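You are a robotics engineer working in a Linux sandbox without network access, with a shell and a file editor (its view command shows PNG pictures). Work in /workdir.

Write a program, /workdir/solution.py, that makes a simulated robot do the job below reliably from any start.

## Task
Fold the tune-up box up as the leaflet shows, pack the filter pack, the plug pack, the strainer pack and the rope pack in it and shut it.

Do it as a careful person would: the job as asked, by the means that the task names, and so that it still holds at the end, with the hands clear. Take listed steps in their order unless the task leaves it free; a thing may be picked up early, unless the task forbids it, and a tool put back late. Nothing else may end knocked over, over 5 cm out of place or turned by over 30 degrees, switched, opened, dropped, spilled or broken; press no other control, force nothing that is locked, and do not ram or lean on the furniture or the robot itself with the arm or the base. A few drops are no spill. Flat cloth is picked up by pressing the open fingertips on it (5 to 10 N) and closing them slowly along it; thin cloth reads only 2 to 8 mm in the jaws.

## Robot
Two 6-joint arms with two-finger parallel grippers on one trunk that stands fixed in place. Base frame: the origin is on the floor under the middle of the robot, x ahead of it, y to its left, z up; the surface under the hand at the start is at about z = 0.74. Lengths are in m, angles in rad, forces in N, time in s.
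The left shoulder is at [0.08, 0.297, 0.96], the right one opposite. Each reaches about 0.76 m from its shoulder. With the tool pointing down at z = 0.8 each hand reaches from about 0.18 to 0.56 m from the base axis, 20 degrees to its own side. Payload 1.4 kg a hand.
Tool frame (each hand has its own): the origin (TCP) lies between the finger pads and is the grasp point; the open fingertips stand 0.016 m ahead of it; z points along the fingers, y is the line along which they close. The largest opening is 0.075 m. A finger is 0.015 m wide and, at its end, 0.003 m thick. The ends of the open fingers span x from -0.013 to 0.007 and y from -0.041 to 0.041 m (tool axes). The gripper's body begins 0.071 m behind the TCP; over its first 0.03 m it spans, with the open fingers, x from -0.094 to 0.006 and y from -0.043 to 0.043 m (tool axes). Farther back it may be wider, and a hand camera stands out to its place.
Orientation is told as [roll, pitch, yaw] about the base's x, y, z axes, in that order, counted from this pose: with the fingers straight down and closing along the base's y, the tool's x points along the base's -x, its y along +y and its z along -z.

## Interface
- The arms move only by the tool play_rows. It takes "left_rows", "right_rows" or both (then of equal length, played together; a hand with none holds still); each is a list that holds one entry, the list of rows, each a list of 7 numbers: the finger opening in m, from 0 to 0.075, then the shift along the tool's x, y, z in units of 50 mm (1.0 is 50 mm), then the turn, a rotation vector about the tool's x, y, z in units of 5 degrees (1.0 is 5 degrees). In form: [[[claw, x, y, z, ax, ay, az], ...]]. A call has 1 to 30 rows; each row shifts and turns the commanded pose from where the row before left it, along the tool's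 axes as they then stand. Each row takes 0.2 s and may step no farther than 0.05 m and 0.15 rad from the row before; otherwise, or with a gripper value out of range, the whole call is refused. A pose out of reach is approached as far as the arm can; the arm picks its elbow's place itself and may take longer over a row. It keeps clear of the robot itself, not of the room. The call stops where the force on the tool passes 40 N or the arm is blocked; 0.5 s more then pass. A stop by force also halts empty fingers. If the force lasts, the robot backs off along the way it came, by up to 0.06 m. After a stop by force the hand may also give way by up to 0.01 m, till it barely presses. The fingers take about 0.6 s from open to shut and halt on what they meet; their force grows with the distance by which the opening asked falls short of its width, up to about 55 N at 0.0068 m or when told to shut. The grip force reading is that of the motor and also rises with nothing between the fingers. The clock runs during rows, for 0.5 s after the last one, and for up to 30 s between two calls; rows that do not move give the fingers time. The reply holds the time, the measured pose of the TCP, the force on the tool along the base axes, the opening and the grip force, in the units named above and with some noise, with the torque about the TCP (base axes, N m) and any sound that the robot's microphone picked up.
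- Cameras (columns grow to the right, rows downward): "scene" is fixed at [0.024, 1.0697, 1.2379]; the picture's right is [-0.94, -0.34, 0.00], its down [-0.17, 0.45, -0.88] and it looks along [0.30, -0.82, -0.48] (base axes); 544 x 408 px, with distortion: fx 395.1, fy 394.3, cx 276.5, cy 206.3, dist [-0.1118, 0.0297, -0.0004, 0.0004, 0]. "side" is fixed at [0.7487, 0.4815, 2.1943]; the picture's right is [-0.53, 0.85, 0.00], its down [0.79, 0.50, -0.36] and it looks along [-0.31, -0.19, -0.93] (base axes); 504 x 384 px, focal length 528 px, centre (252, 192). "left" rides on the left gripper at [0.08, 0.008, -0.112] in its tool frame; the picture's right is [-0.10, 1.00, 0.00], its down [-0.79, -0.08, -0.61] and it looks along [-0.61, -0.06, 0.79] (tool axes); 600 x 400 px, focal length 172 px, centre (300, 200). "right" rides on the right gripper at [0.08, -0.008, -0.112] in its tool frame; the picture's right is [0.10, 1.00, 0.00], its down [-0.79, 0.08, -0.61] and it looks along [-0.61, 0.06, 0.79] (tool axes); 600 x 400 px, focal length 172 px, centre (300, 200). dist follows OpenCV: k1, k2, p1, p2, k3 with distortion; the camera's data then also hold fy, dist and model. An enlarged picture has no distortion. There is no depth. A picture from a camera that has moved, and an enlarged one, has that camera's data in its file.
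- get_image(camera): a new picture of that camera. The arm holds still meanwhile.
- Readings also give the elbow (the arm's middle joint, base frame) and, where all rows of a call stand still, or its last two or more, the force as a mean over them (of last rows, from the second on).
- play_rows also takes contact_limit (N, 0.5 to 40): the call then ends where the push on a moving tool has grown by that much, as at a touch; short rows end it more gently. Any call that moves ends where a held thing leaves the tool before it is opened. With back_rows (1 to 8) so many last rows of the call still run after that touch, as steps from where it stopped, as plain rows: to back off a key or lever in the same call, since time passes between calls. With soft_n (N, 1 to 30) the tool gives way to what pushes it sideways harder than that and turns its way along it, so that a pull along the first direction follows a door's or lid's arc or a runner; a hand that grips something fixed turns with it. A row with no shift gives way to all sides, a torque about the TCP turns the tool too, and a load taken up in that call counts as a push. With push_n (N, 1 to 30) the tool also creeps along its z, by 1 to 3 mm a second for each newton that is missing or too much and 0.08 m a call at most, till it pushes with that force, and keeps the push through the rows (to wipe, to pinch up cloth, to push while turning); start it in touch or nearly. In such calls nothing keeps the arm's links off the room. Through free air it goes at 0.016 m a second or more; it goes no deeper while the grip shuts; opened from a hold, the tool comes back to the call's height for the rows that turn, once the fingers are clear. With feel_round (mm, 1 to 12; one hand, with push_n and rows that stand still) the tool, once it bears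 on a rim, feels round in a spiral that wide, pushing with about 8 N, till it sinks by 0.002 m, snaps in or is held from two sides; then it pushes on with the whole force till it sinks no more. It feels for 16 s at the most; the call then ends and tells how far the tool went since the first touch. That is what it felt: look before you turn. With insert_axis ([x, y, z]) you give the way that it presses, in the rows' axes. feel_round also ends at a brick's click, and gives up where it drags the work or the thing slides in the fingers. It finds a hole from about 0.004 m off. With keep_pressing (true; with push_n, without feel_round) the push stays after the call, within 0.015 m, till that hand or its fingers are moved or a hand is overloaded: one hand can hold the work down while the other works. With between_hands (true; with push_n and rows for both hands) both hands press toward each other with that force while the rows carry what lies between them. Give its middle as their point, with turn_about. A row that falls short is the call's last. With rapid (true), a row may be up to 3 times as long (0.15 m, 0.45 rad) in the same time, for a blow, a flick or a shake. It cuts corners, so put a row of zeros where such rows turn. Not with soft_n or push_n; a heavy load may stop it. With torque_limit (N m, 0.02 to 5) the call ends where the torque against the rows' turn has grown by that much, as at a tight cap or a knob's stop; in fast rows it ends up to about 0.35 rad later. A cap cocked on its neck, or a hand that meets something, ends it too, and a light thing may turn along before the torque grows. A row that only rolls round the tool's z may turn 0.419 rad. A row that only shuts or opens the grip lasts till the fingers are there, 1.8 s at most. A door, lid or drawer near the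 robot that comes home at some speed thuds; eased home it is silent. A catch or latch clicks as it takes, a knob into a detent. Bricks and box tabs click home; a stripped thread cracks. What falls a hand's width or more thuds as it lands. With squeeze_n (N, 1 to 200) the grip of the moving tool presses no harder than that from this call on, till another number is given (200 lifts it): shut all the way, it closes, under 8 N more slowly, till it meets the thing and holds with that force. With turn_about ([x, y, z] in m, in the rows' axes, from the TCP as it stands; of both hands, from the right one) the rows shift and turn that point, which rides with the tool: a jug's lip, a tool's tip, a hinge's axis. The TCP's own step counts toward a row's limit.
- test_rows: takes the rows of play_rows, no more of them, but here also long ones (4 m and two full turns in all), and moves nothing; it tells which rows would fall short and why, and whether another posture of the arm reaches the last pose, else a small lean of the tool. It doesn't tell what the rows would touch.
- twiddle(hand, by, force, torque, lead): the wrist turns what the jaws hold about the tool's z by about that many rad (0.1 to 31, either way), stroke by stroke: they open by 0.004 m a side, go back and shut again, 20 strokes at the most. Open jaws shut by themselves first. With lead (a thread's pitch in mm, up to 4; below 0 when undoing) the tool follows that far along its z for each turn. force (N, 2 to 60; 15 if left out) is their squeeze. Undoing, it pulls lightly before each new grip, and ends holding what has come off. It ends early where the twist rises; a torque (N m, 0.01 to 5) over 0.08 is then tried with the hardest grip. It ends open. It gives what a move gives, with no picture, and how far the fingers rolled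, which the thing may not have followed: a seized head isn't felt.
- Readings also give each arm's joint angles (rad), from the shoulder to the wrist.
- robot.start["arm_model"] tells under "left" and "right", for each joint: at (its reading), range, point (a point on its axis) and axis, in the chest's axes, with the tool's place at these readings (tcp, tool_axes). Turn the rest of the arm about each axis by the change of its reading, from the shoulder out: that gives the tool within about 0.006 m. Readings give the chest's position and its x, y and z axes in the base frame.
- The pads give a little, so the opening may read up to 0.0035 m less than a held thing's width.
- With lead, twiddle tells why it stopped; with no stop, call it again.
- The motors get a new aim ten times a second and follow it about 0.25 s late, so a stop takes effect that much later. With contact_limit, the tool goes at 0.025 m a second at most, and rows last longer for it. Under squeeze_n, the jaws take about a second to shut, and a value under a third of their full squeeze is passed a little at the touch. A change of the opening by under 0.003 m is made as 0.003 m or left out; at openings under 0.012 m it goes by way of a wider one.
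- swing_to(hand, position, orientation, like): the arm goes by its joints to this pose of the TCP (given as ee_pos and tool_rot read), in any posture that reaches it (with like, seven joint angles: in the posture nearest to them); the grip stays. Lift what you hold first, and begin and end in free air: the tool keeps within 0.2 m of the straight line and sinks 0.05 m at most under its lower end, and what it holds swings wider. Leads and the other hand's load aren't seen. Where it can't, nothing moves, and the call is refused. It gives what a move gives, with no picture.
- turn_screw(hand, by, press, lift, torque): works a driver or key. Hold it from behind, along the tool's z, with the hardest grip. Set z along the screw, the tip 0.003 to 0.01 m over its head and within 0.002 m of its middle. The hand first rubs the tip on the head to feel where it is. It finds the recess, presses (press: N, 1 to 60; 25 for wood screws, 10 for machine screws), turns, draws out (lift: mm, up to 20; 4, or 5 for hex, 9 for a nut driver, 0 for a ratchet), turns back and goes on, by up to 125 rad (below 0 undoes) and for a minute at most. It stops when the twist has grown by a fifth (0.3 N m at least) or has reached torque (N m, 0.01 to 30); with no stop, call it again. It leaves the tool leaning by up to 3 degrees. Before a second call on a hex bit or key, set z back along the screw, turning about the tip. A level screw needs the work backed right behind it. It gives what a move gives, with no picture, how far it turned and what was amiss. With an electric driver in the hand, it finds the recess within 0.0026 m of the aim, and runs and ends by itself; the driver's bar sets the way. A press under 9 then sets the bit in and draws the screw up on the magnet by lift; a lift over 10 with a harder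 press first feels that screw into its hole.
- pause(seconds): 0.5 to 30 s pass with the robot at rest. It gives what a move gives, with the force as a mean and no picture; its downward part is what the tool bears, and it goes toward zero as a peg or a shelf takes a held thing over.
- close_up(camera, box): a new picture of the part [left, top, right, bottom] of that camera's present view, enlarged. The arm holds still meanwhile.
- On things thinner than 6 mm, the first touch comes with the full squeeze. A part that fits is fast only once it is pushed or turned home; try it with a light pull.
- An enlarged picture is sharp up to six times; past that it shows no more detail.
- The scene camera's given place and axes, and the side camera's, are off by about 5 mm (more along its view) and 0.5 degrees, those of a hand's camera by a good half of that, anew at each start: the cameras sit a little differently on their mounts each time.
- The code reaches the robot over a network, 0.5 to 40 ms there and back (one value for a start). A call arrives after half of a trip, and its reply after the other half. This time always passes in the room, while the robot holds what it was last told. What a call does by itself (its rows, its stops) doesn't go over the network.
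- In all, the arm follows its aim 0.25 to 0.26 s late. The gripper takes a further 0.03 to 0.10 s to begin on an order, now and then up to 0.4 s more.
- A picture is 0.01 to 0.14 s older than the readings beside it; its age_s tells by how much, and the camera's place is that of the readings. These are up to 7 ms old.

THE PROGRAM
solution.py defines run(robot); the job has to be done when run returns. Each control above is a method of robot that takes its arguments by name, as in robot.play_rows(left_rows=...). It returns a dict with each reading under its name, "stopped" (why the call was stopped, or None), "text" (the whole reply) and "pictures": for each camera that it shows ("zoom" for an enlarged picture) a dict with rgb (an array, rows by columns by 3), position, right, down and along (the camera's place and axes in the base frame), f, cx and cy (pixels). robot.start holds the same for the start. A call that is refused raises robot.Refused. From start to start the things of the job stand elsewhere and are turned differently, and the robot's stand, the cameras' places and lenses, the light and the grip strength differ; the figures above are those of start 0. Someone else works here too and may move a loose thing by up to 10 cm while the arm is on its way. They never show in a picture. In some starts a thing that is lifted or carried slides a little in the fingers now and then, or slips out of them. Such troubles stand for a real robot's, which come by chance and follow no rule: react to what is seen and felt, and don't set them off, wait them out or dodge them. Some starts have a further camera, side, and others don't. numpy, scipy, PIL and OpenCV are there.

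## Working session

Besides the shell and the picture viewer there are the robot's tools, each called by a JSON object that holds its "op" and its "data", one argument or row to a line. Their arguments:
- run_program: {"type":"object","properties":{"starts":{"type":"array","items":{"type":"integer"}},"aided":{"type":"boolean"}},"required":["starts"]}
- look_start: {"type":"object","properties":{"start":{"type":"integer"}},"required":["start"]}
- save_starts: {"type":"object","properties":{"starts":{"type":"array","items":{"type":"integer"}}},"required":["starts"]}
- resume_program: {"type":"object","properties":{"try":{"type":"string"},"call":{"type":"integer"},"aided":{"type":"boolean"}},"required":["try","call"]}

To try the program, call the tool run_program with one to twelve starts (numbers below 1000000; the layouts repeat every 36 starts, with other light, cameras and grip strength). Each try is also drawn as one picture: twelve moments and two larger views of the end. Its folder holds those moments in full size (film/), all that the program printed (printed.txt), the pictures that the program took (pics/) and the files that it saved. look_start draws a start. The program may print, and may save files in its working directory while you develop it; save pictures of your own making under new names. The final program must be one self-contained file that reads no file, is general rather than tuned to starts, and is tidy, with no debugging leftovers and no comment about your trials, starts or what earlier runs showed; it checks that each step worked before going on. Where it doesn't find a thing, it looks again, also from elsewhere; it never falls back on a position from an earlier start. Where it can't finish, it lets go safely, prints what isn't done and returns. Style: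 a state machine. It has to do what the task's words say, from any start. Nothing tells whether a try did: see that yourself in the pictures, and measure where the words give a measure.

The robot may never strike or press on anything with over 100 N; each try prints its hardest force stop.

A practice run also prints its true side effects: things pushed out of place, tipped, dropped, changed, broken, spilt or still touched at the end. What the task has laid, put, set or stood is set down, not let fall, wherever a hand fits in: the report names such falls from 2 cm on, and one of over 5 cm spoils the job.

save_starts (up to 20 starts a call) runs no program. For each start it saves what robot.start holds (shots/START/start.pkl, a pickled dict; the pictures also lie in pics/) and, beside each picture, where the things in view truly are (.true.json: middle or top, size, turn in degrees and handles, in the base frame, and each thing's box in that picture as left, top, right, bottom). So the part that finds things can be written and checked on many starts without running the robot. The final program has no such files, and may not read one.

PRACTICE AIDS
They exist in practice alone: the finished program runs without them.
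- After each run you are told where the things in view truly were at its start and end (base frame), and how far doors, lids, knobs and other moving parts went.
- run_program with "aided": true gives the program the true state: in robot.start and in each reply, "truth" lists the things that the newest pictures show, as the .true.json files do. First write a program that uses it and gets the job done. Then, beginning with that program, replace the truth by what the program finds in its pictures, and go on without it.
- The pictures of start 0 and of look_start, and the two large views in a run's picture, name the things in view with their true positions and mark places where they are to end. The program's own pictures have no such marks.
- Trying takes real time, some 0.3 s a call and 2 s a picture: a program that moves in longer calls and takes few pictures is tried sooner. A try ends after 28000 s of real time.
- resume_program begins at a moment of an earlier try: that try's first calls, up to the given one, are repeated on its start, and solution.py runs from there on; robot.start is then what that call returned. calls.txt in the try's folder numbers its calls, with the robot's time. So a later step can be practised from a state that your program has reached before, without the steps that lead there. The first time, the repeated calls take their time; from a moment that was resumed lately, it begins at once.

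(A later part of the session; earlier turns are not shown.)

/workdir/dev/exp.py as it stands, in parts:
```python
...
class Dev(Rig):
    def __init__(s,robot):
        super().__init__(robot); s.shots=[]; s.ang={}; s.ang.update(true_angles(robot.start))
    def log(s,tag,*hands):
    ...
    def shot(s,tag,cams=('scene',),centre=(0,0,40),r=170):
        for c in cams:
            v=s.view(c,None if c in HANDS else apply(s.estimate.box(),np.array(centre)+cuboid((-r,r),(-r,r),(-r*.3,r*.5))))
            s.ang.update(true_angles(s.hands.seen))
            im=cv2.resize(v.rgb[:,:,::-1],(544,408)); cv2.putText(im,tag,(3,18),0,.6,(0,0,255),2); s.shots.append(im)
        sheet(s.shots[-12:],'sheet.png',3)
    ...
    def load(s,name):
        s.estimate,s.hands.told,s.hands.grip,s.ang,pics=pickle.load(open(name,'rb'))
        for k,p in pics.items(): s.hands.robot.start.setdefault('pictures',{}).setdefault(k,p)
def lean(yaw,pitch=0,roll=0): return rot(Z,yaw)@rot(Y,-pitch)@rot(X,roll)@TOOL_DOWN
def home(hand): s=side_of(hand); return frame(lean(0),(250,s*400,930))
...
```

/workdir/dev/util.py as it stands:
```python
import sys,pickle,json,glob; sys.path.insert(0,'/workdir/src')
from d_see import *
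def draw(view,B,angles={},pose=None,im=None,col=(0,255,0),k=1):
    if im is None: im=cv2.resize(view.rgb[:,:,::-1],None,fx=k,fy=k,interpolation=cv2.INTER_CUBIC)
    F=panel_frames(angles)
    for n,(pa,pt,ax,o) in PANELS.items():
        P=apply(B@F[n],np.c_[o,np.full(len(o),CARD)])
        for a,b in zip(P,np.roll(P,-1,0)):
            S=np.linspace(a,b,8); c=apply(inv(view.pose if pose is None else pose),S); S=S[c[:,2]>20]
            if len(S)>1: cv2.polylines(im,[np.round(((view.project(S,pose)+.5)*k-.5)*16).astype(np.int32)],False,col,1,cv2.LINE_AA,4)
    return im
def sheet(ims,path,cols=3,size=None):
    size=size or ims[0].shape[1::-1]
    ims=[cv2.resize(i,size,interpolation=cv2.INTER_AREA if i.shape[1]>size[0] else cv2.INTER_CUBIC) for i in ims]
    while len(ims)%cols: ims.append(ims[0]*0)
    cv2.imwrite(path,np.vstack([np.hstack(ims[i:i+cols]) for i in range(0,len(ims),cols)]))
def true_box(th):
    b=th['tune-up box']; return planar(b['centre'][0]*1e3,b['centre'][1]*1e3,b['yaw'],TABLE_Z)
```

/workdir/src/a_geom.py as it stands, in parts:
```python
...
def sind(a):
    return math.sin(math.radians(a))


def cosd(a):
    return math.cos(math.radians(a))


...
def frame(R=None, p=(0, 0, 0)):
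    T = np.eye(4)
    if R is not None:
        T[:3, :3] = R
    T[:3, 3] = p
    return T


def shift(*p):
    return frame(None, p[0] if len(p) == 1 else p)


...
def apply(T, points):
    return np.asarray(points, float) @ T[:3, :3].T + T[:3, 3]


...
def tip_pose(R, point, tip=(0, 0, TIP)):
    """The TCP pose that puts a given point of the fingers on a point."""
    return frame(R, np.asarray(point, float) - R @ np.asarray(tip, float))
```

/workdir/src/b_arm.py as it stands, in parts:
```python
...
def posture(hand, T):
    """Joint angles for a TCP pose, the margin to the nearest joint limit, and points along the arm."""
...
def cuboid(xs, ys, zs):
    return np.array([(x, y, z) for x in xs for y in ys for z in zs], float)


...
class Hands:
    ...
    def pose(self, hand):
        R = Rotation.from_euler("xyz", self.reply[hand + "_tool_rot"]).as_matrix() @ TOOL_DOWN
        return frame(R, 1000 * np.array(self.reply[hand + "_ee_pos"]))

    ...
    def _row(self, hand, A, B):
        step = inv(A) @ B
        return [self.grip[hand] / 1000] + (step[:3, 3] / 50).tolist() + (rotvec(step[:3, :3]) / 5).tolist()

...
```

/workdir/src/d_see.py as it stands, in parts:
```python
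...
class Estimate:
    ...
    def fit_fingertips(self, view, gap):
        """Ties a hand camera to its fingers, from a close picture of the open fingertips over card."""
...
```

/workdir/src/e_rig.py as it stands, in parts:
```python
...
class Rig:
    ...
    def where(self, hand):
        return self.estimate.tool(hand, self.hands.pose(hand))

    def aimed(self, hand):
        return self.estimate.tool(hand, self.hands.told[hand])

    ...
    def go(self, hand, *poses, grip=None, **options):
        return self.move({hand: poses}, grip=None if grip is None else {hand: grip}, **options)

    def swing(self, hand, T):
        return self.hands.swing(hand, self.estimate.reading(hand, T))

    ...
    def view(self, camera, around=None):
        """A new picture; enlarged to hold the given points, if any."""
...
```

{"op": "run_program", "data": {
  "starts": [3],
  "aided": true
}}

```text
start 3: the program ran to its end; ended at 27 s after 40 calls; force stops 0; side effects: none; picture: runs/009_start3/film.png
truly, at the start (base frame, m): tune-up box middle [0.398, 0.047, 0.741], turned 8.0 degrees; filter pack middle [0.348, -0.268, 0.753], turned -137.0 degrees; tune-up box inside top [0.398, 0.049, 0.743], turned 8.0 degrees; plug pack middle [0.463, -0.219, 0.752], turned 44.0 degrees; strainer pack middle [0.611, 0.101, 0.754], turned 136.0 degrees; rope pack middle [0.67, -0.192, 0.752], turned -39.0 degrees; tune-up box left side middle [0.276, 0.03, 0.741], turned to 0.0 degrees (shut 90.0, open 0.0); tune-up box left back ear middle [0.26, 0.141, 0.741], turned to 0.0 degrees (shut 90.0, open 0.0); tune-up box inner wall middle [0.422, -0.124, 0.741], turned to -0.0 degrees (shut 90.0, open 0.0); tune-up box back wall middle [0.382, 0.159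, 0.741], turned to -0.0 degrees (shut 90.0, open 0.0); tune-up box wall top middle [0.418, -0.095, 0.741], turned to -0.0 degrees (shut 90.0, open 0.0); tune-up box left front ear middle [0.292, -0.082, 0.741], turned to -0.0 degrees (shut 90.0, open 0.0); tune-up box front wall middle [0.414, -0.065, 0.741], turned to -0.0 degrees (shut 90.0, open 0.0); tune-up box left lid wing middle [0.254, 0.254, 0.741], turned to 0.0 degrees (shut 90.0, open 0.0); tune-up box lid middle [0.366, 0.266, 0.741], turned to 0.0 degrees (shut 90.0, open 0.0); tune-up box right side middle [0.52, 0.065, 0.741], turned to 0.0 degrees (shut 90.0, open 0.0)
truly, at the end (base frame, m): tune-up box middle [0.398, 0.047, 0.741], turned 8.0 degrees; filter pack middle [0.348, -0.268, 0.753], turned -137.0 degrees; tune-up box inside top [0.398, 0.049, 0.743], turned 8.0 degrees; plug pack middle [0.463, -0.219, 0.752], turned 44.0 degrees; strainer pack middle [0.611, 0.101, 0.754], turned 136.0 degrees; rope pack middle [0.67, -0.192, 0.752], turned -39.0 degrees; tune-up box lid flap middle [0.352, 0.369, 0.741], turned to 0.0 degrees (shut 90.0, open 0.0); tune-up box left lid wing middle [0.254, 0.254, 0.741], turned to 0.0 degrees (shut 90.0, open 0.0); tune-up box lid middle [0.366, 0.266, 0.741], turned to 0.0 degrees (shut 90.0, open 0.0); tune-up box right lid wing middle [0.477, 0.286, 0.741], turned to 0.0 degrees (shut 90.0, open 0.0); tune-up box left back ear middle [0.26, 0.141, 0.741], turned to 0.0 degrees (shut 90.0, open 0.0); tune-up box back wall middle [0.382, 0.159, 0.741], turned to -0.0 degrees (shut 90.0, open 0.0); tune-up box left front ear middle [0.292, -0.082, 0.741], turned to -0.0 degrees (shut 90.0, open 0.0); tune-up box inner wall middle [0.422, -0.124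, 0.741], turned to -0.0 degrees (shut 90.0, open 0.0); tune-up box right back ear middle [0.504, 0.176, 0.741], turned to 0.0 degrees (shut 90.0, open 0.0); tune-up box wall top middle [0.418, -0.095, 0.741], turned to -0.0 degrees (shut 90.0, open 0.0)
truly, parts that move: tune-up box left side turns from 90 (shut) to 0 (open) degrees: 0 at the start, 0 to 0 on the way, 0 at the end; tune-up box left back ear turns from 90 (shut) to 0 (open) degrees: 0 at the start, 0 to 0 on the way, 0 at the end; tune-up box inner wall turns from 90 (shut) to 0 (open) degrees: -0 at the start, -0 to -0 on the way, -0 at the end; tune-up box back wall turns from 90 (shut) to 0 (open) degrees: -0 at the start, -0 to -0 on the way, -0 at the end; tune-up box wall top turns from 90 (shut) to 0 (open) degrees: -0 at the start, -0 to -0 on the way, -0 at the end; tune-up box left front ear turns from 90 (shut) to 0 (open) degrees: -0 at the start, -0 to -0 on the way, -0 at the end; tune-up box front wall turns from 90 (shut) to 0 (open) degrees: -0 at the start, -0 to -0 on the way, -0 at the end; tune-up box left lid wing turns from 90 (shut) to 0 (open) degrees: 0 at the start, 0 to 0 on the way, 0 at the end
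left 0 0.97 [-4.6 -3.4  2.2]
left 1 1.0 [ 0.2  2.3 -1. ]
left 2 0.99 [-2.3 -0.1  1.1]
left 3 1.0 [ 0.9 -1.5  0.7]
left 4 0.99 [ 0.1 -0.8 -2. ]
left 5 1.0 [ 0.4  0.9 -0.9]
False [ 1.2  0.2 -2.6 -0.1  0.2  0.1]
left 6 0.98 [-0.1  0.2  0.7]
left 7 1.0 [-0.3 -0.8 -0.7]
right 0 0.98 [-0.3 -3.1  1.6]
right 1 0.98 [ 2.3 -3.9 -1.7]
right 2 0.96 [-0.1 -0.2 -1.3]
right 3 0.99 [ 0.4 -0.9  1.5]
right 4 0.93 [-0.8  0.9 -2. ]
right 5 0.98 [ 1.5 -1.  -0.8]
True [ 1.2  1.  -2.3  0.2  0.3  0.3]
right 6 0.96 [ 0.7 -1.6 -0.5]
right 7 0.99 [-1.7 -0.3 -0.3]
scene 0.9470899470899471 [-0.5 -4.4 -5.5 -0.3  0.   0.4]
side 0.9787234042553191 [-0.5 -0.5  0.1  0.3  0.1  0.2]
```

```bash
cd /workdir; python3 - <<'E'
s=open('dev/exp.py').read()
s=s.replace("        super().__init__(robot); s.shots","        if 'left_ee_pos' not in robot.start: robot.start=robot.pause(seconds=0.5)\n        super().__init__(robot); s.shots")
s+='''
def press(R,hand,Rb,uv,z=CARD,force=12,grip=0):
    B=R.estimate.box(); T=lambda h:B@tip_pose(Rb,(*uv,z+h))
    R.go(hand,T(25),grip=grip); R.go(hand,T(5),speed=60)
    R.go(hand,T(-8),speed=15,contact_limit=3); R.log('touch',hand)
    if force: R.go(hand,shift(0,0,-force/2.5)@R.aimed(hand),speed=20); R.log('press',hand)
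'''
open('dev/exp.py','w').write(s)
E
cat > solution.py <<'E'
import sys; sys.path.insert(0,'/workdir/dev')
from exp import *
def run(robot):
    R=Dev(robot); R.load('/workdir/dev/cal3.pkl'); E=R.estimate; B=E.box()
    Rh=lean(-60,30)
    R.swing('left',B@tip_pose(Rh,(30,40,40)))
    v=R.view('left',apply(R.where('left'),cuboid((-12,25),(-60,60),(16,)))); print(E.fit_fingertips(v,R.hands.gap('left')),E.x[E.part['left','mount']])
    E.fit([R.view('left')])
    press(R,'left',Rh,(30,40))
    # closing axis along u, camera toward -v, leaning outward by 15
    Rf=aim((sind(15),0,-cosd(15)),-Y)
    print(posture('right',B@tip_pose(Rf,(-160,-30,30)))[:2])
    R.swing('right',B@tip_pose(Rf,(-160,-30,40)))
    print(E.fit([R.view('right')]))
    press(R,'right',Rf,(-160,-30),z=0,force=0)
    z0=apply(inv(B)@R.aimed('right'),(0,0,TIP))[2]
    T=lambda u,w:B@tip_pose(Rf,(u,-30,w))
    for u in (-155,-153,-151,-149):
        R.go('right',T(u,z0),speed=20); R.log(f'u{u}','right')
    R.shot('edge',('scene','right'),(-100,0,20),110)
    for a in (3,6,10,15,25,40,60,75,90):
        r=52
        R.go('right',T(-96.5-r*cosd(a),z0+r*sind(a)*0.9),speed=30); R.log(f'a{a}','right')
    R.shot('up',('scene','right'),(-100,0,20),110)
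    R.go('right',T(-140,40),speed=30); R.log('rel','right')
    R.hands.reply=robot.pause(seconds=5); R.log('5s')
    R.hands.reply=robot.pause(seconds=20); R.log('25s')
    for u in (-90,-80,-70,-60):
        R.go('right',T(u,40 if u<-75 else 32),speed=30); R.log(f'u{u}','right')
        R.go('right',T(-130,40),speed=60); R.log('rel','right')
    R.shot('end',('scene','right'),(-100,0,20),110)
E
```

```text
(no output)
```

{"op": "resume_program", "data": {
  "try": "009_start3",
  "call": 40,
  "aided": true
}}

```text
start 3: the program ran to its end; ended at 94 s after 42 calls; force stops 0; side effects: kit box is still touched; picture: runs/010_start3/film.png
truly, at the start (base frame, m): tune-up box middle [0.398, 0.047, 0.741], turned 8.0 degrees; filter pack middle [0.348, -0.268, 0.753], turned -137.0 degrees; tune-up box inside top [0.398, 0.049, 0.743], turned 8.0 degrees; plug pack middle [0.463, -0.219, 0.752], turned 44.0 degrees; strainer pack middle [0.611, 0.101, 0.754], turned 136.0 degrees; rope pack middle [0.67, -0.192, 0.752], turned -39.0 degrees; tune-up box left side middle [0.276, 0.03, 0.741], turned to 0.0 degrees (shut 90.0, open 0.0); tune-up box left back ear middle [0.26, 0.141, 0.741], turned to 0.0 degrees (shut 90.0, open 0.0); tune-up box inner wall middle [0.422, -0.124, 0.741], turned to -0.0 degrees (shut 90.0, open 0.0); tune-up box back wall middle [0.382, 0.159, 0.741], turned to -0.0 degrees (shut 90.0, open 0.0); tune-up box wall top middle [0.418, -0.095, 0.741], turned to -0.0 degrees (shut 90.0, open 0.0); tune-up box left front ear middle [0.292, -0.082, 0.741], turned to -0.0 degrees (shut 90.0, open 0.0); tune-up box front wall middle [0.414, -0.065, 0.741], turned to -0.0 degrees (shut 90.0, open 0.0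); tune-up box left lid wing middle [0.254, 0.254, 0.741], turned to 0.0 degrees (shut 90.0, open 0.0); tune-up box lid middle [0.366, 0.266, 0.741], turned to 0.0 degrees (shut 90.0, open 0.0); tune-up box right side middle [0.52, 0.065, 0.741], turned to 0.0 degrees (shut 90.0, open 0.0)
truly, at the end (base frame, m): tune-up box middle [0.4, 0.046, 0.741], turned 8.0 degrees; filter pack middle [0.348, -0.268, 0.753], turned -137.0 degrees; tune-up box inside top [0.4, 0.048, 0.743], turned 8.0 degrees; plug pack middle [0.463, -0.219, 0.752], turned 44.0 degrees; strainer pack middle [0.611, 0.101, 0.754], turned 136.0 degrees; rope pack middle [0.67, -0.192, 0.752], turned -39.0 degrees; tune-up box back wall middle [0.384, 0.158, 0.741], turned to 0.0 degrees (shut 90.0, open 0.0); tune-up box left front ear middle [0.294, -0.083, 0.742], turned to -0.0 degrees (shut 90.0, open 0.0); tune-up box right side middle [0.522, 0.063, 0.741], turned to 0.0 degrees (shut 90.0, open 0.0); tune-up box right back ear middle [0.506, 0.175, 0.741], turned to 0.0 degrees (shut 90.0, open 0.0); tune-up box left side middle [0.278, 0.029, 0.742], turned to 0.0 degrees (shut 90.0, open 0.0); tune-up box front wall middle [0.416, -0.066, 0.742], turned to -0.0 degrees (shut 90.0, open 0.0); tune-up box left back ear middle [0.262, 0.14, 0.741], turned to 0.0 degrees (shut 90.0, open 0.0); tune-up box wall top middle [0.42, -0.096, 0.742], turned to -0.0 degrees (shut 90.0, open 0.0); tune-up box inner wall middle [0.424, -0.125, 0.742], turned to -0.0 degrees (shut 90.0, open 0.0); tune-up box lid middle [0.369, 0.265, 0.741], turned to -0.0 degrees (shut 90.0, open 0.0)
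truly, parts that move: tune-up box left side turns from 90 (shut) to 0 (open) degrees: 0 at the start, 0 to 0 on the way, 0 at the end; tune-up box left back ear turns from 90 (shut) to 0 (open) degrees: 0 at the start, 0 to 0 on the way, 0 at the end; tune-up box inner wall turns from 90 (shut) to 0 (open) degrees: -0 at the start, -0 to -0 on the way, -0 at the end; tune-up box back wall turns from 90 (shut) to 0 (open) degrees: -0 at the start, -0 to -0 on the way, 0 at the end; tune-up box wall top turns from 90 (shut) to 0 (open) degrees: -0 at the start, -0 to -0 on the way, -0 at the end; tune-up box left front ear turns from 90 (shut) to 0 (open) degrees: -0 at the start, -0 to -0 on the way, -0 at the end; tune-up box front wall turns from 90 (shut) to 0 (open) degrees: -0 at the start, -0 to -0 on the way, -0 at the end; tune-up box left lid wing turns from 90 (shut) to 0 (open) degrees: 0 at the start, 0 to 0 on the way, 0 at the end
 t=31.8  box=[398, 47, 741],8,0 | l tip=[29.  39.9  6.8] F=[-1.1  1.4  2.5] g=0.0 STOP stopped in row 3 (left hand): the force on the tool changed by as much
press t=32.7  box=[398, 47, 741],8,0 | l tip=[29.  40.1  5.7] F=[-4.6  4.3 12.7] g=0.0
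(array([ 68.5,  31.3, 113.6,  27.5, 103. , -30.4]), np.float64(60.46840412984993))
1.0
touch t=38.2  box=[398, 47, 741],8,0 | r tip=[-176.6 -123.6   26.6] F=[ 0.1 -0.5  0.5] g=0.0
u-155 t=39.1  box=[398, 47, 741],8,0 | r tip=[-172.2 -123.8   25.8] F=[-1.5 -0.4  0.1] g=0.0
u-153 t=39.9  box=[398, 47, 741],8,0 | r tip=[-170.5 -125.4   25.2] F=[-1.6 -1.2 -0.2] g=0.0
u-151 t=40.6  box=[398, 47, 741],8,0 | r tip=[-169.4 -126.5   25.3] F=[-0.  -0.3  0.2] g=0.0
u-149 t=41.3  box=[398, 47, 741],8,0 | r tip=[-167.3 -127.2   25.4] F=[-0.7 -0.3  0. ] g=0.0
a3 t=42.1  box=[398, 47, 741],8,0 | r tip=[-165.4 -128.4   27. ] F=[ 0.2  0.9 -1.2] g=0.0
a6 t=42.8  box=[398, 47, 741],8,0 | r tip=[-165.4 -128.8   29.6] F=[-0.5 -0.  -1.4] g=0.0
a10 t=43.5  box=[398, 47, 741],8,0 | r tip=[-164.5 -128.8   33.5] F=[-0.5 -1.  -0.6] g=0.0
a15 t=44.2  box=[398, 47, 741],8,0 | r tip=[-163.  -130.5   36.9] F=[-0.3  0.2 -1. ] g=0.0
a25 t=45.1  box=[398, 47, 741],8,0 | r tip=[-160.1 -131.6   44.7] F=[-0.7 -0.1 -1. ] g=0.0
a40 t=46.2  box=[398, 47, 741],8,0 | r tip=[-153.1 -134.5   54.1] F=[-0.5  1.1 -0.6] g=0.0
a60 t=47.4  box=[398, 47, 741],8,0 | r tip=[-139.6 -139.8   64.4] F=[-0.2  0.9 -1.2] g=0.0
a75 t=48.5  box=[398, 47, 741],8,0 | r tip=[-127.4 -144.5   68.6] F=[-2.1 -1.1  0.6] g=0.0
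a90 t=49.6  box=[399, 47, 741],8,0 | r tip=[-115.1 -150.1   70.8] F=[-1.1 -0.6 -0.5] g=0.0
rel t=51.8  box=[399, 47, 741],8,0 | r tip=[-154.9 -132.9   73.6] F=[1.7 1.7 0.3] g=0.0
5s t=57.3  box=[399, 46, 741],8,0
25s t=77.8  box=[399, 46, 741],8,0
u-90 t=80.1  box=[399, 46, 741],8,0 | r tip=[-109.6 -152.7   69.8] F=[-1.7 -1.2  1.2] g=0.0
rel t=81.5  box=[400, 46, 741],8,0 | r tip=[-145.4 -136.3   70. ] F=[ 1.6  1.6 -0.8] g=0.0
u-80 t=83.8  box=[400, 46, 741],8,0 | r tip=[-101.4 -155.6   69. ] F=[-0.9 -0.7  0.2] g=0.0
rel t=85.3  box=[400, 46, 741],8,0 | r tip=[-146.3 -136.1   69.4] F=[ 1.4  0.3 -1.1] g=0.0
u-70 t=88.0  box=[400, 46, 741],8,0 | r tip=[ -93.9 -159.    60.7] F=[-2.1 -0.3  0.2] g=0.0
rel t=89.7  box=[400, 46, 741],8,0 | r tip=[-147.6 -135.9   71.1] F=[0.8 0.1 0. ] g=0.0
u-60 t=92.6  box=[400, 46, 741],8,0 | r tip=[ -83.5 -163.3   60.9] F=[-1.8 -0.7  1.4] g=0.0
rel t=94.3  box=[400, 46, 741],8,0 | r tip=[-146.4 -137.6   71.6] F=[ 1.3  1.1 -1.9] g=0.0
```

```bash
cd /workdir; head -5 runs/010_start3/printed.txt; sed -n 1,60p runs/010_start3/calls.txt | tail -22 | tr '\n' ';'
```

```text
True [ 3.  -0.4 -1.6 -0.1  0.1  0.1]
touch t=31.8  box=[398, 47, 741],8,0 | l tip=[29.  39.9  6.8] F=[-1.1  1.4  2.5] g=0.0 STOP stopped in row 3 (left hand): the force on the tool changed by as much
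press t=32.7  box=[398, 47, 741],8,0 | l tip=[29.  40.1  5.7] F=[-4.6  4.3 12.7] g=0.0
(array([ 68.5,  31.3, 113.6,  27.5, 103. , -30.4]), np.float64(60.46840412984993))
1.0
39 26.9 s close_up;40 27.0 s close_up;41 28.3 s swing_to;42 28.3 s close_up;43 28.4 s get_image;44 29.8 s play_rows;45 30.7 s play_rows;46 31.8 s play_rows;47 32.7 s play_rows;48 32.7 s get_image;49 35.8 s play_rows;50 36.7 s play_rows;51 38.2 s play_rows;52 39.1 s play_rows;53 39.9 s play_rows;54 40.6 s play_rows;55 41.3 s play_rows;56 41.3 s close_up;57 41.3 s get_image;58 42.1 s play_rows;59 42.8 s play_rows;60 43.5 s play_rows;
```

View /workdir/runs/010_start3/sheet.png

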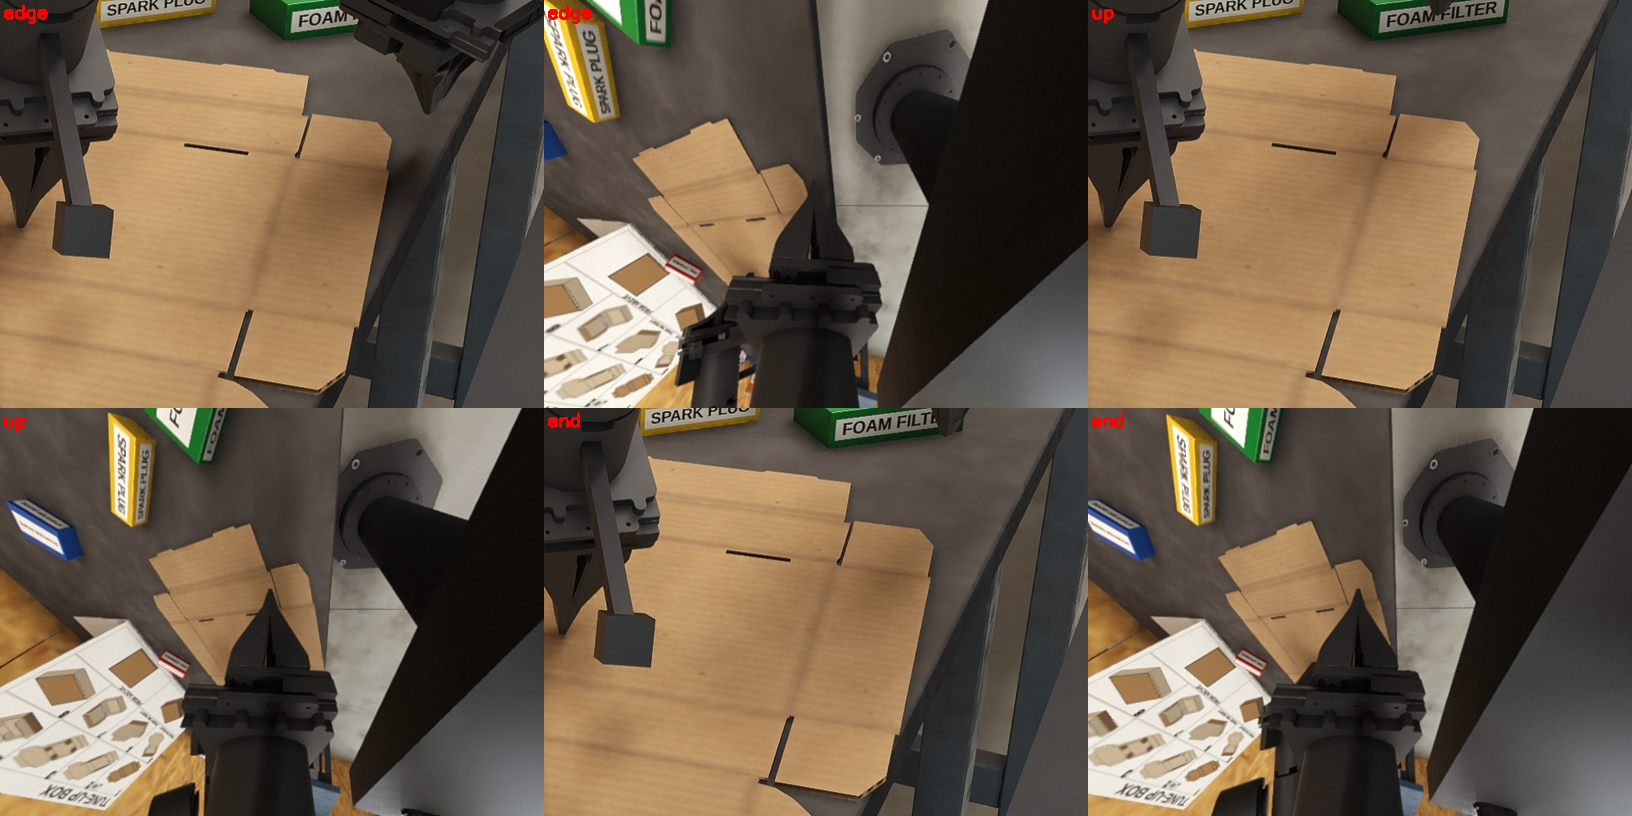

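```bash
cd /workdir; cat > solution.py <<'E'
import sys; sys.path.insert(0,'/workdir/dev')
from exp import *
def test(R,hand,T):
    H=R.hands; r=H.robot.test_rows(**{hand+'_rows':[[H._row(hand,H.told[hand],T)]]}); return r['text'][:260]
def run(robot):
    R=Dev(robot); R.load('/workdir/dev/cal3.pkl'); E=R.estimate; B=E.box(); H=R.hands
    H.told['left']=H.pose('left'); H.grip['left']=0
    Rf=aim((sind(15),0,-cosd(15)),-Y)
    T=B@tip_pose(Rf,(-160,-30,40))
    print(test(R,'right',T))
    try: robot.swing_to(hand='right',position=(T[:3,3]/1000).tolist(),orientation=Rotation.from_matrix(T[:3,:3]@TOOL_DOWN).as_euler('xyz').tolist())
    except robot.Refused as e: print('refused',e)
    R.go('right',T); print(H.reply['stopped'],H.reply['text'].split('time:')[0]); print(T[:3,3],R.where('right')[:3,3],H.reply['right_joint angles'])
    H.told['right']=H.pose('right')
    R.go('left',shift(0,0,60)@R.aimed('left')); print(R.swing('left',home('left')))
    print('left away:',test(R,'right',T))
    print(R.swing('right',frame(lean(60),(330,-100,800))))
    for x in (260,230,200,170,140):
        for y in (0,-150):
            print(x,y,test(R,'right',frame(lean(90),(x,y,770))))
E
```

```text
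(no output)
```

{"op": "resume_program", "data": {
  "try": "010_start3",
  "call": 47,
  "aided": true
}}

```text
start 3: the program ran to its end; ended at 39 s after 17 calls; force stops 0; side effects: none; picture: runs/011_start3/film.png
truly, at the start (base frame, m): tune-up box middle [0.398, 0.047, 0.741], turned 8.0 degrees; filter pack middle [0.348, -0.268, 0.753], turned -137.0 degrees; tune-up box inside top [0.398, 0.049, 0.743], turned 8.0 degrees; plug pack middle [0.463, -0.219, 0.752], turned 44.0 degrees; strainer pack middle [0.611, 0.101, 0.754], turned 136.0 degrees; rope pack middle [0.67, -0.192, 0.752], turned -39.0 degrees; tune-up box left side middle [0.276, 0.03, 0.741], turned to 0.0 degrees (shut 90.0, open 0.0); tune-up box left back ear middle [0.26, 0.141, 0.741], turned to 0.0 degrees (shut 90.0, open 0.0); tune-up box inner wall middle [0.422, -0.124, 0.741], turned to -0.0 degrees (shut 90.0, open 0.0); tune-up box back wall middle [0.382, 0.159, 0.741], turned to -0.0 degrees (shut 90.0, open 0.0); tune-up box wall top middle [0.418, -0.095, 0.741], turned to -0.0 degrees (shut 90.0, open 0.0); tune-up box left front ear middle [0.292, -0.082, 0.741], turned to -0.0 degrees (shut 90.0, open 0.0); tune-up box front wall middle [0.414, -0.065, 0.741], turned to -0.0 degrees (shut 90.0, open 0.0); tune-up box left lid wing middle [0.254, 0.254, 0.741], turned to 0.0 degrees (shut 90.0, open 0.0); tune-up box lid middle [0.366, 0.266, 0.741], turned to 0.0 degrees (shut 90.0, open 0.0); tune-up box right side middle [0.52, 0.065, 0.741], turned to 0.0 degrees (shut 90.0, open 0.0)
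truly, at the end (base frame, m): tune-up box middle [0.398, 0.047, 0.742], turned 8.0 degrees; filter pack middle [0.348, -0.268, 0.753], turned -137.0 degrees; tune-up box inside top [0.398, 0.049, 0.743], turned 8.0 degrees; plug pack middle [0.463, -0.219, 0.752], turned 44.0 degrees; strainer pack middle [0.611, 0.101, 0.754], turned 136.0 degrees; rope pack middle [0.67, -0.192, 0.752], turned -39.0 degrees; tune-up box left front ear middle [0.292, -0.082, 0.742], turned to -0.0 degrees (shut 90.0, open 0.0); tune-up box wall top middle [0.418, -0.095, 0.741], turned to -0.0 degrees (shut 90.0, open 0.0); tune-up box front wall middle [0.414, -0.065, 0.741], turned to -0.0 degrees (shut 90.0, open 0.0); tune-up box inner wall middle [0.423, -0.124, 0.741], turned to -0.0 degrees (shut 90.0, open 0.0); tune-up box left side middle [0.276, 0.029, 0.742], turned to 0.0 degrees (shut 90.0, open 0.0); tune-up box lid flap middle [0.352, 0.368, 0.741], turned to 0.0 degrees (shut 90.0, open 0.0); tune-up box right front ear middle [0.536, -0.047, 0.742], turned to -0.0 degrees (shut 90.0, open 0.0); tune-up box left lid wing middle [0.255, 0.253, 0.742], turned to -0.0 degrees (shut 90.0, open 0.0); tune-up box right side middle [0.52, 0.064, 0.742], turned to 0.0 degrees (shut 90.0, open 0.0); tune-up box lid middle [0.367, 0.266, 0.742], turned to -0.0 degrees (shut 90.0, open 0.0)
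truly, parts that move: tune-up box left side turns from 90 (shut) to 0 (open) degrees: 0 at the start, 0 to 0 on the way, 0 at the end; tune-up box left back ear turns from 90 (shut) to 0 (open) degrees: 0 at the start, 0 to 0 on the way, 0 at the end; tune-up box inner wall turns from 90 (shut) to 0 (open) degrees: -0 at the start, -0 to -0 on the way, -0 at the end; tune-up box back wall turns from 90 (shut) to 0 (open) degrees: -0 at the start, -0 to -0 on the way, 0 at the end; tune-up box wall top turns from 90 (shut) to 0 (open) degrees: -0 at the start, -0 to -0 on the way, -0 at the end; tune-up box left front ear turns from 90 (shut) to 0 (open) degrees: -0 at the start, -0 to -0 on the way, -0 at the end; tune-up box front wall turns from 90 (shut) to 0 (open) degrees: -0 at the start, -0 to -0 on the way, -0 at the end; tune-up box left lid wing turns from 90 (shut) to 0 (open) degrees: 0 at the start, 0 to 0 on the way, -0 at the end
right hand would fall short: row 1 (row 1: the arm would meet the robot's body; short by 0.039 m and 0.157 rad; no clear posture reaches the last pose from here; it does with the tool turned by [-0.035, 0.262, 0.0] rad about the base axes)
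refused it found no way there; nothing moved
None 
[239.7  -5.7 795.5] [240.5 -51.9 807.3] [1.136, 0.403, 0.0, 2.086, 0.527, 1.803, -0.412]
True
left away: right hand would fall short: row 1 (row 1: the arm would meet the robot's body; short by 0.039 m and 0.175 rad; no clear posture reaches the last pose from here; it does with the tool turned by [-0.401, 0.314, -0.105] rad about the base axes)
True
260 0 every row is in reach
260 -150 every row is in reach
230 0 every row is in reach
230 -150 every row is in reach
200 0 right hand would fall short: row 1 (row 1: the arm would meet the robot's body; short by 0.034 m and 0.105 rad; no clear posture reaches the last pose from here)
200 -150 right hand would fall short: row 1 (row 1: the arm would meet the robot's body; short by 0.032 m and 0.105 rad; no clear posture reaches the last pose from here)
170 0 right hand would fall short: row 1 (row 1: the arm would meet the robot's body; short by 0.069 m and 0.175 rad; no clear posture reaches the last pose from here)
170 -150 right hand would fall short: row 1 (row 1: the arm would meet the robot's body; short by 0.063 m and 0.175 rad; no clear posture reaches the last pose from here)
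140 0 right hand would fall short: row 1 (row 1: the arm would meet the robot's body; short by 0.1 m and 0.244 rad; no clear posture reaches the last pose from here)
140 -150 right hand would fall short: row 1 (row 1: the arm would meet the robot's body; short by 0.093 m and 0.244 rad; no clear posture reaches the last pose from here)
```

```bash
cd /workdir; ls; wc -l src/*.py dev/*.py; cat src/a_geom.py src/b_arm.py
```

```text
dev
pics
runs
shots
solution.py
src
start0
view
  104 src/a_geom.py
  182 src/b_arm.py
   89 src/c_box.py
  245 src/d_see.py
   62 src/e_rig.py
   29 dev/calfit.py
   18 dev/calfit2.py
   27 dev/calfit3.py
   63 dev/exp.py
   55 dev/fit0.py
   17 dev/geo.py
   10 dev/kin_test.py
   11 dev/mont.py
   14 dev/rect.py
   10 dev/summ.py
   12 dev/t1.py
   18 dev/util.py
  966 total
import math

import cv2
import numpy as np
from scipy import ndimage
from scipy.spatial.transform import Rotation

# Lengths are in mm and angles in degrees everywhere; the robot's units appear only in Robot calls.

X, Y, Z = np.eye(3)
TOOL_DOWN = np.diag([-1.0, 1.0, -1.0])
HANDS = ("left", "right")
TIP = 16.0                      # the fingertips lie this far ahead of the TCP
OPEN = 75.0


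class Trouble(Exception):
    """A step did not work."""


def unit(v):
    v = np.asarray(v, float)
    return v / np.linalg.norm(v)


def wrap(angle, period=360.0):
    return (angle + period / 2) % period - period / 2


def sind(a):
    return math.sin(math.radians(a))


def cosd(a):
    return math.cos(math.radians(a))


def heading(v):
    return math.degrees(math.atan2(v[1], v[0]))


def rot(axis, angle):
    x, y, z = unit(axis)
    k = np.array([[0, -z, y], [z, 0, -x], [-y, x, 0]])
    return np.eye(3) + sind(angle) * k + (1 - cosd(angle)) * k @ k


def rotvec(R):
    return np.degrees(Rotation.from_matrix(R).as_rotvec())


def from_rotvec(v):
    return Rotation.from_rotvec(np.radians(v)).as_matrix()


def frame(R=None, p=(0, 0, 0)):
    T = np.eye(4)
    if R is not None:
        T[:3, :3] = R
    T[:3, 3] = p
    return T


def shift(*p):
    return frame(None, p[0] if len(p) == 1 else p)


def inv(T):
    return frame(T[:3, :3].T, -T[:3, :3].T @ T[:3, 3])


def apply(T, points):
    return np.asarray(points, float) @ T[:3, :3].T + T[:3, 3]


def turn_about(point, axis, angle):
    R = rot(axis, angle)
    return frame(R, point - R @ np.asarray(point, float))


def planar(x, y, yaw, z=0.0):
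    return frame(rot(Z, yaw), (x, y, z))


def blend(A, B, s):
    turn = from_rotvec(s * rotvec(A[:3, :3].T @ B[:3, :3]))
    return frame(A[:3, :3] @ turn, (1 - s) * A[:3, 3] + s * B[:3, 3])


def apart(A, B):
    """Distance and angle between two poses."""
    return np.linalg.norm(A[:3, 3] - B[:3, 3]), np.linalg.norm(rotvec(A[:3, :3].T @ B[:3, :3]))


def aim(along, camera_side):
    """Tool orientation with the fingers pointing along one direction and the camera toward another."""
    z = unit(along)
    x = unit(np.asarray(camera_side, float) - z * np.dot(z, camera_side))
    return np.column_stack([x, np.cross(z, x), z])


def tip_pose(R, point, tip=(0, 0, TIP)):
    """The TCP pose that puts a given point of the fingers on a point."""
    return frame(R, np.asarray(point, float) - R @ np.asarray(tip, float))
from a_geom import *


# ---------------------------------------------------------------- arms

JOINT_LOW = np.array([-148.0, -88.0, 2.0, -88.0, 2.0, -118.0])
JOINT_HIGH = np.array([173.0, 118.0, 175.0, 88.0, 178.0, 118.0])
SHOULDER_Z = 960.0
UPPER_ARM, FOREARM, FOREARM_SLOPE = 264.0, math.hypot(245, 60), math.atan2(60, 245)
WRIST_IN_TOOL = np.array([-44.0, 0.0, -166.3])


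def side_of(hand):
    return 1.0 if hand == "left" else -1.0


def arm_base(hand):
    return np.array([60.0, 300.0 * side_of(hand), SHOULDER_Z])


def posture(hand, T):
    """Joint angles for a TCP pose, the margin to the nearest joint limit, and points along the arm."""
    s = side_of(hand)
    wrist = apply(T, WRIST_IN_TOOL)
    d = wrist - arm_base(hand)
    yaw = heading(d)
    plane = rot(Z, yaw)
    R = plane.T @ T[:3, :3]
    pitch = math.atan2(-R[0, 2], -R[2, 2])
    roll = math.degrees(math.asin(max(-1.0, min(1.0, R[1, 2]))))
    rest = (rot(Y, math.degrees(pitch)) @ rot(X, roll)).T @ R @ TOOL_DOWN
    spin = heading(rest[:, 0])
    r = math.hypot(d[0], d[1]) - 20 + 74 * math.sin(pitch)
    h = d[2] + 74 * math.cos(pitch)
    span = math.hypot(r, h)
    spare = UPPER_ARM + FOREARM - span
    span = min(max(span, 30.0), UPPER_ARM + FOREARM - 1e-6)
    upper = math.atan2(h, r) + math.acos((UPPER_ARM ** 2 + span ** 2 - FOREARM ** 2) / (2 * UPPER_ARM * span))
    er, eh = UPPER_ARM * math.cos(upper), UPPER_ARM * math.sin(upper)
    fore = math.degrees(FOREARM_SLOPE - math.atan2(h - eh, r - er))
    q2 = 90 - math.degrees(upper)
    q = np.array([-s * yaw, q2, 90 + fore - q2, 90 + math.degrees(pitch) - fore, 90 + s * roll, s * spin])
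    margin = min(np.min(q - JOINT_LOW), np.min(JOINT_HIGH - q), spare)
    points = [arm_base(hand) + plane @ (20 + a, 0, b) for a, b in ((0, 0), (er, eh), (r, h))] + [wrist]
    return q, margin, np.array(points)


def true_pose(hand, q, errors):
    """The TCP pose for joint readings, given the arm's errors: 6 joint offsets, then 7 link shifts."""
    s = side_of(hand)
    q = q + errors[:6]
    links = ((rot(Z, -s * q[0]), arm_base(hand)), (rot(Y, q[1]), (20, 0, 0)), (rot(Y, q[2] - 90), (0, 0, 264)),
             (rot(Y, q[3] - 90), (245, 0, 60)), (rot(X, s * (q[4] - 90)), (0, 0, -74)),
             (rot(Z, s * q[5]), (0, 0, 0)), (TOOL_DOWN, (-44, 0, -166.3)))
    T = np.eye(4)
    for (R, p), off in zip(links, errors[6:].reshape(7, 3)):
        T = T @ frame(R, p + off)
    return T


def camera_mount(hand):
    s = side_of(hand)
    axes = np.array([[-0.0978 * s, -0.7866, -0.6096], [0.9952, -0.0773 * s, -0.0599 * s], [0, -0.6126, 0.7904]])
    return frame(Rotation.from_matrix(axes).as_matrix(), (79.8, 7.8 * s, -112.0))


def cuboid(xs, ys, zs):
    return np.array([(x, y, z) for x in xs for y in ys for z in zs], float)


def rod(a, b, radius):
    along = unit(np.subtract(b, a))
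    across = unit(np.cross(along, X if abs(along[0]) < 0.8 else Y))
    ring = np.array([rot(along, k * 45) @ across for k in range(8)]) * radius * 1.05
    return np.vstack([a + ring, b + ring])


def gripper_parts(hand, gap):
    """Convex pieces of the gripper in the tool frame."""
    levels = ((TIP, -5, 3), (-14, -35, 7.5), (-42, -64, 19), (-52, -100, 23), (-65, -100, 23))
    parts = []
    for s in (-1, 1):
        rings = [cuboid((x, 7), (s * gap / 2, s * (gap / 2 + t)), (z,)) for z, x, t in levels]
        parts += [np.vstack(pair) for pair in zip(rings, rings[1:])]
    y = 8 * side_of(hand)
    return parts + [cuboid((-97, 7), (-43, 43), (-90, -65)), rod((-44, 0, -90), (-44, 0, -200), 29),
                    cuboid((68, 98), (y - 12, y + 12), (-135, -105)), rod((-20, 0, -122), (75, y, -124), 6)]


def arm_parts(hand, T):
    """Convex pieces of the arm in the base frame."""
    shoulder, elbow, forearm_end, wrist = posture(hand, T)[2]
    outward = unit(np.cross(T[:3, 2], np.cross(Z, wrist - shoulder)))
    return [rod(shoulder, elbow, 42), rod(elbow, forearm_end, 45), rod(forearm_end, wrist, 40),
            rod(wrist, wrist + 72 * outward, 32), rod(forearm_end, wrist + 55 * outward, 32)]


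class Hands:
    """Moves the two tools through absolute poses and keeps track of what they were told."""

    def __init__(self, robot):
        self.robot = robot
        self.reply = robot.start
        self.told = {h: self.pose(h) for h in HANDS}
        self.grip = {h: OPEN for h in HANDS}

    def pose(self, hand):
        R = Rotation.from_euler("xyz", self.reply[hand + "_tool_rot"]).as_matrix() @ TOOL_DOWN
        return frame(R, 1000 * np.array(self.reply[hand + "_ee_pos"]))

    def force(self, hand):
        return np.array(self.reply[hand + "_contact_force"], float)

    def gap(self, hand):
        return 1000 * self.reply[hand + "_finger_gap"]

    def swing(self, hand, T):
        """Goes by the joints; returns whether the robot found a way."""
        q = np.radians(posture(hand, T)[0])
        try:
            self.reply = self.robot.swing_to(
                hand=hand, position=(T[:3, 3] / 1000).tolist(), like=np.insert(q, 2, 0.0).tolist(),
                orientation=Rotation.from_matrix(T[:3, :3] @ TOOL_DOWN).as_euler("xyz").tolist())
        except self.robot.Refused:
            return False
        self.told[hand] = self.pose(hand) if self.reply["stopped"] else T.copy()
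        return not self.reply["stopped"]

    def move(self, paths, speed=150.0, turn=35.0, grip=None, settle=0, **options):
        """Follows the waypoints {hand: [pose, ...]}; two hands pass their waypoints together.

        Returns why the robot stopped early, or None.
        """
        step, twist = min(0.2 * speed, 45.0), min(0.2 * turn, 8.0)
        count = max(len(p) for p in paths.values())
        tracks = {h: [self.told[h]] for h in paths}
        for i in range(count):
            legs = {h: (tracks[h][-1], p[i] if i < len(p) else tracks[h][-1]) for h, p in paths.items()}
            gaps = [apart(*leg) for leg in legs.values()]
            n = max(1, math.ceil(max(max(d / step, a / twist) for d, a in gaps) - 1e-6))
            for h, leg in legs.items():
                tracks[h] += [blend(*leg, (k + 1) / n) for k in range(n)]
        for h in paths:
            tracks[h] += [tracks[h][-1]] * max(settle, 2 - len(tracks[h]))
        self.grip.update(grip or {})
        total = len(next(iter(tracks.values()))) - 1
        for first in range(0, total, 30):
            part = {h: t[first:first + 31] for h, t in tracks.items()}
            rows = {h + "_rows": [[self._row(h, a, b) for a, b in zip(t, t[1:])]] for h, t in part.items()}
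            self.reply = self.robot.play_rows(**rows, **options)
            stopped = self.reply["stopped"]
            for h, t in part.items():
                self.told[h] = self._told_after(h, t, stopped)
            if stopped:
                return stopped
        return None

    def _row(self, hand, A, B):
        step = inv(A) @ B
        return [self.grip[hand] / 1000] + (step[:3, 3] / 50).tolist() + (rotvec(step[:3, :3]) / 5).tolist()

    def _told_after(self, hand, track, stopped):
        if not stopped:
            return track[-1]
        here = self.pose(hand)
        if "row's line" not in stopped:
            return here
        fine = [blend(a, b, s) for a, b in zip(track, track[1:]) for s in np.linspace(0, 1, 21)]
        return min(fine, key=lambda T: np.dot(apart(T, here), (1.0, 0.5)))

    def go(self, hand, *poses, grip=None, **options):
        return self.move({hand: list(poses)}, grip=None if grip is None else {hand: grip}, **options)

    def set_grip(self, hand, width, **options):
        return self.go(hand, grip=width, settle=3, **options)

    def picture(self, camera, box=None):
        if box is None:
            self.seen = self.robot.get_image(camera=camera)
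        else:
            self.seen = self.robot.close_up(camera=camera, box=[int(round(b)) for b in box])
        return self.seen["pictures"][camera if box is None else "zoom"]
```

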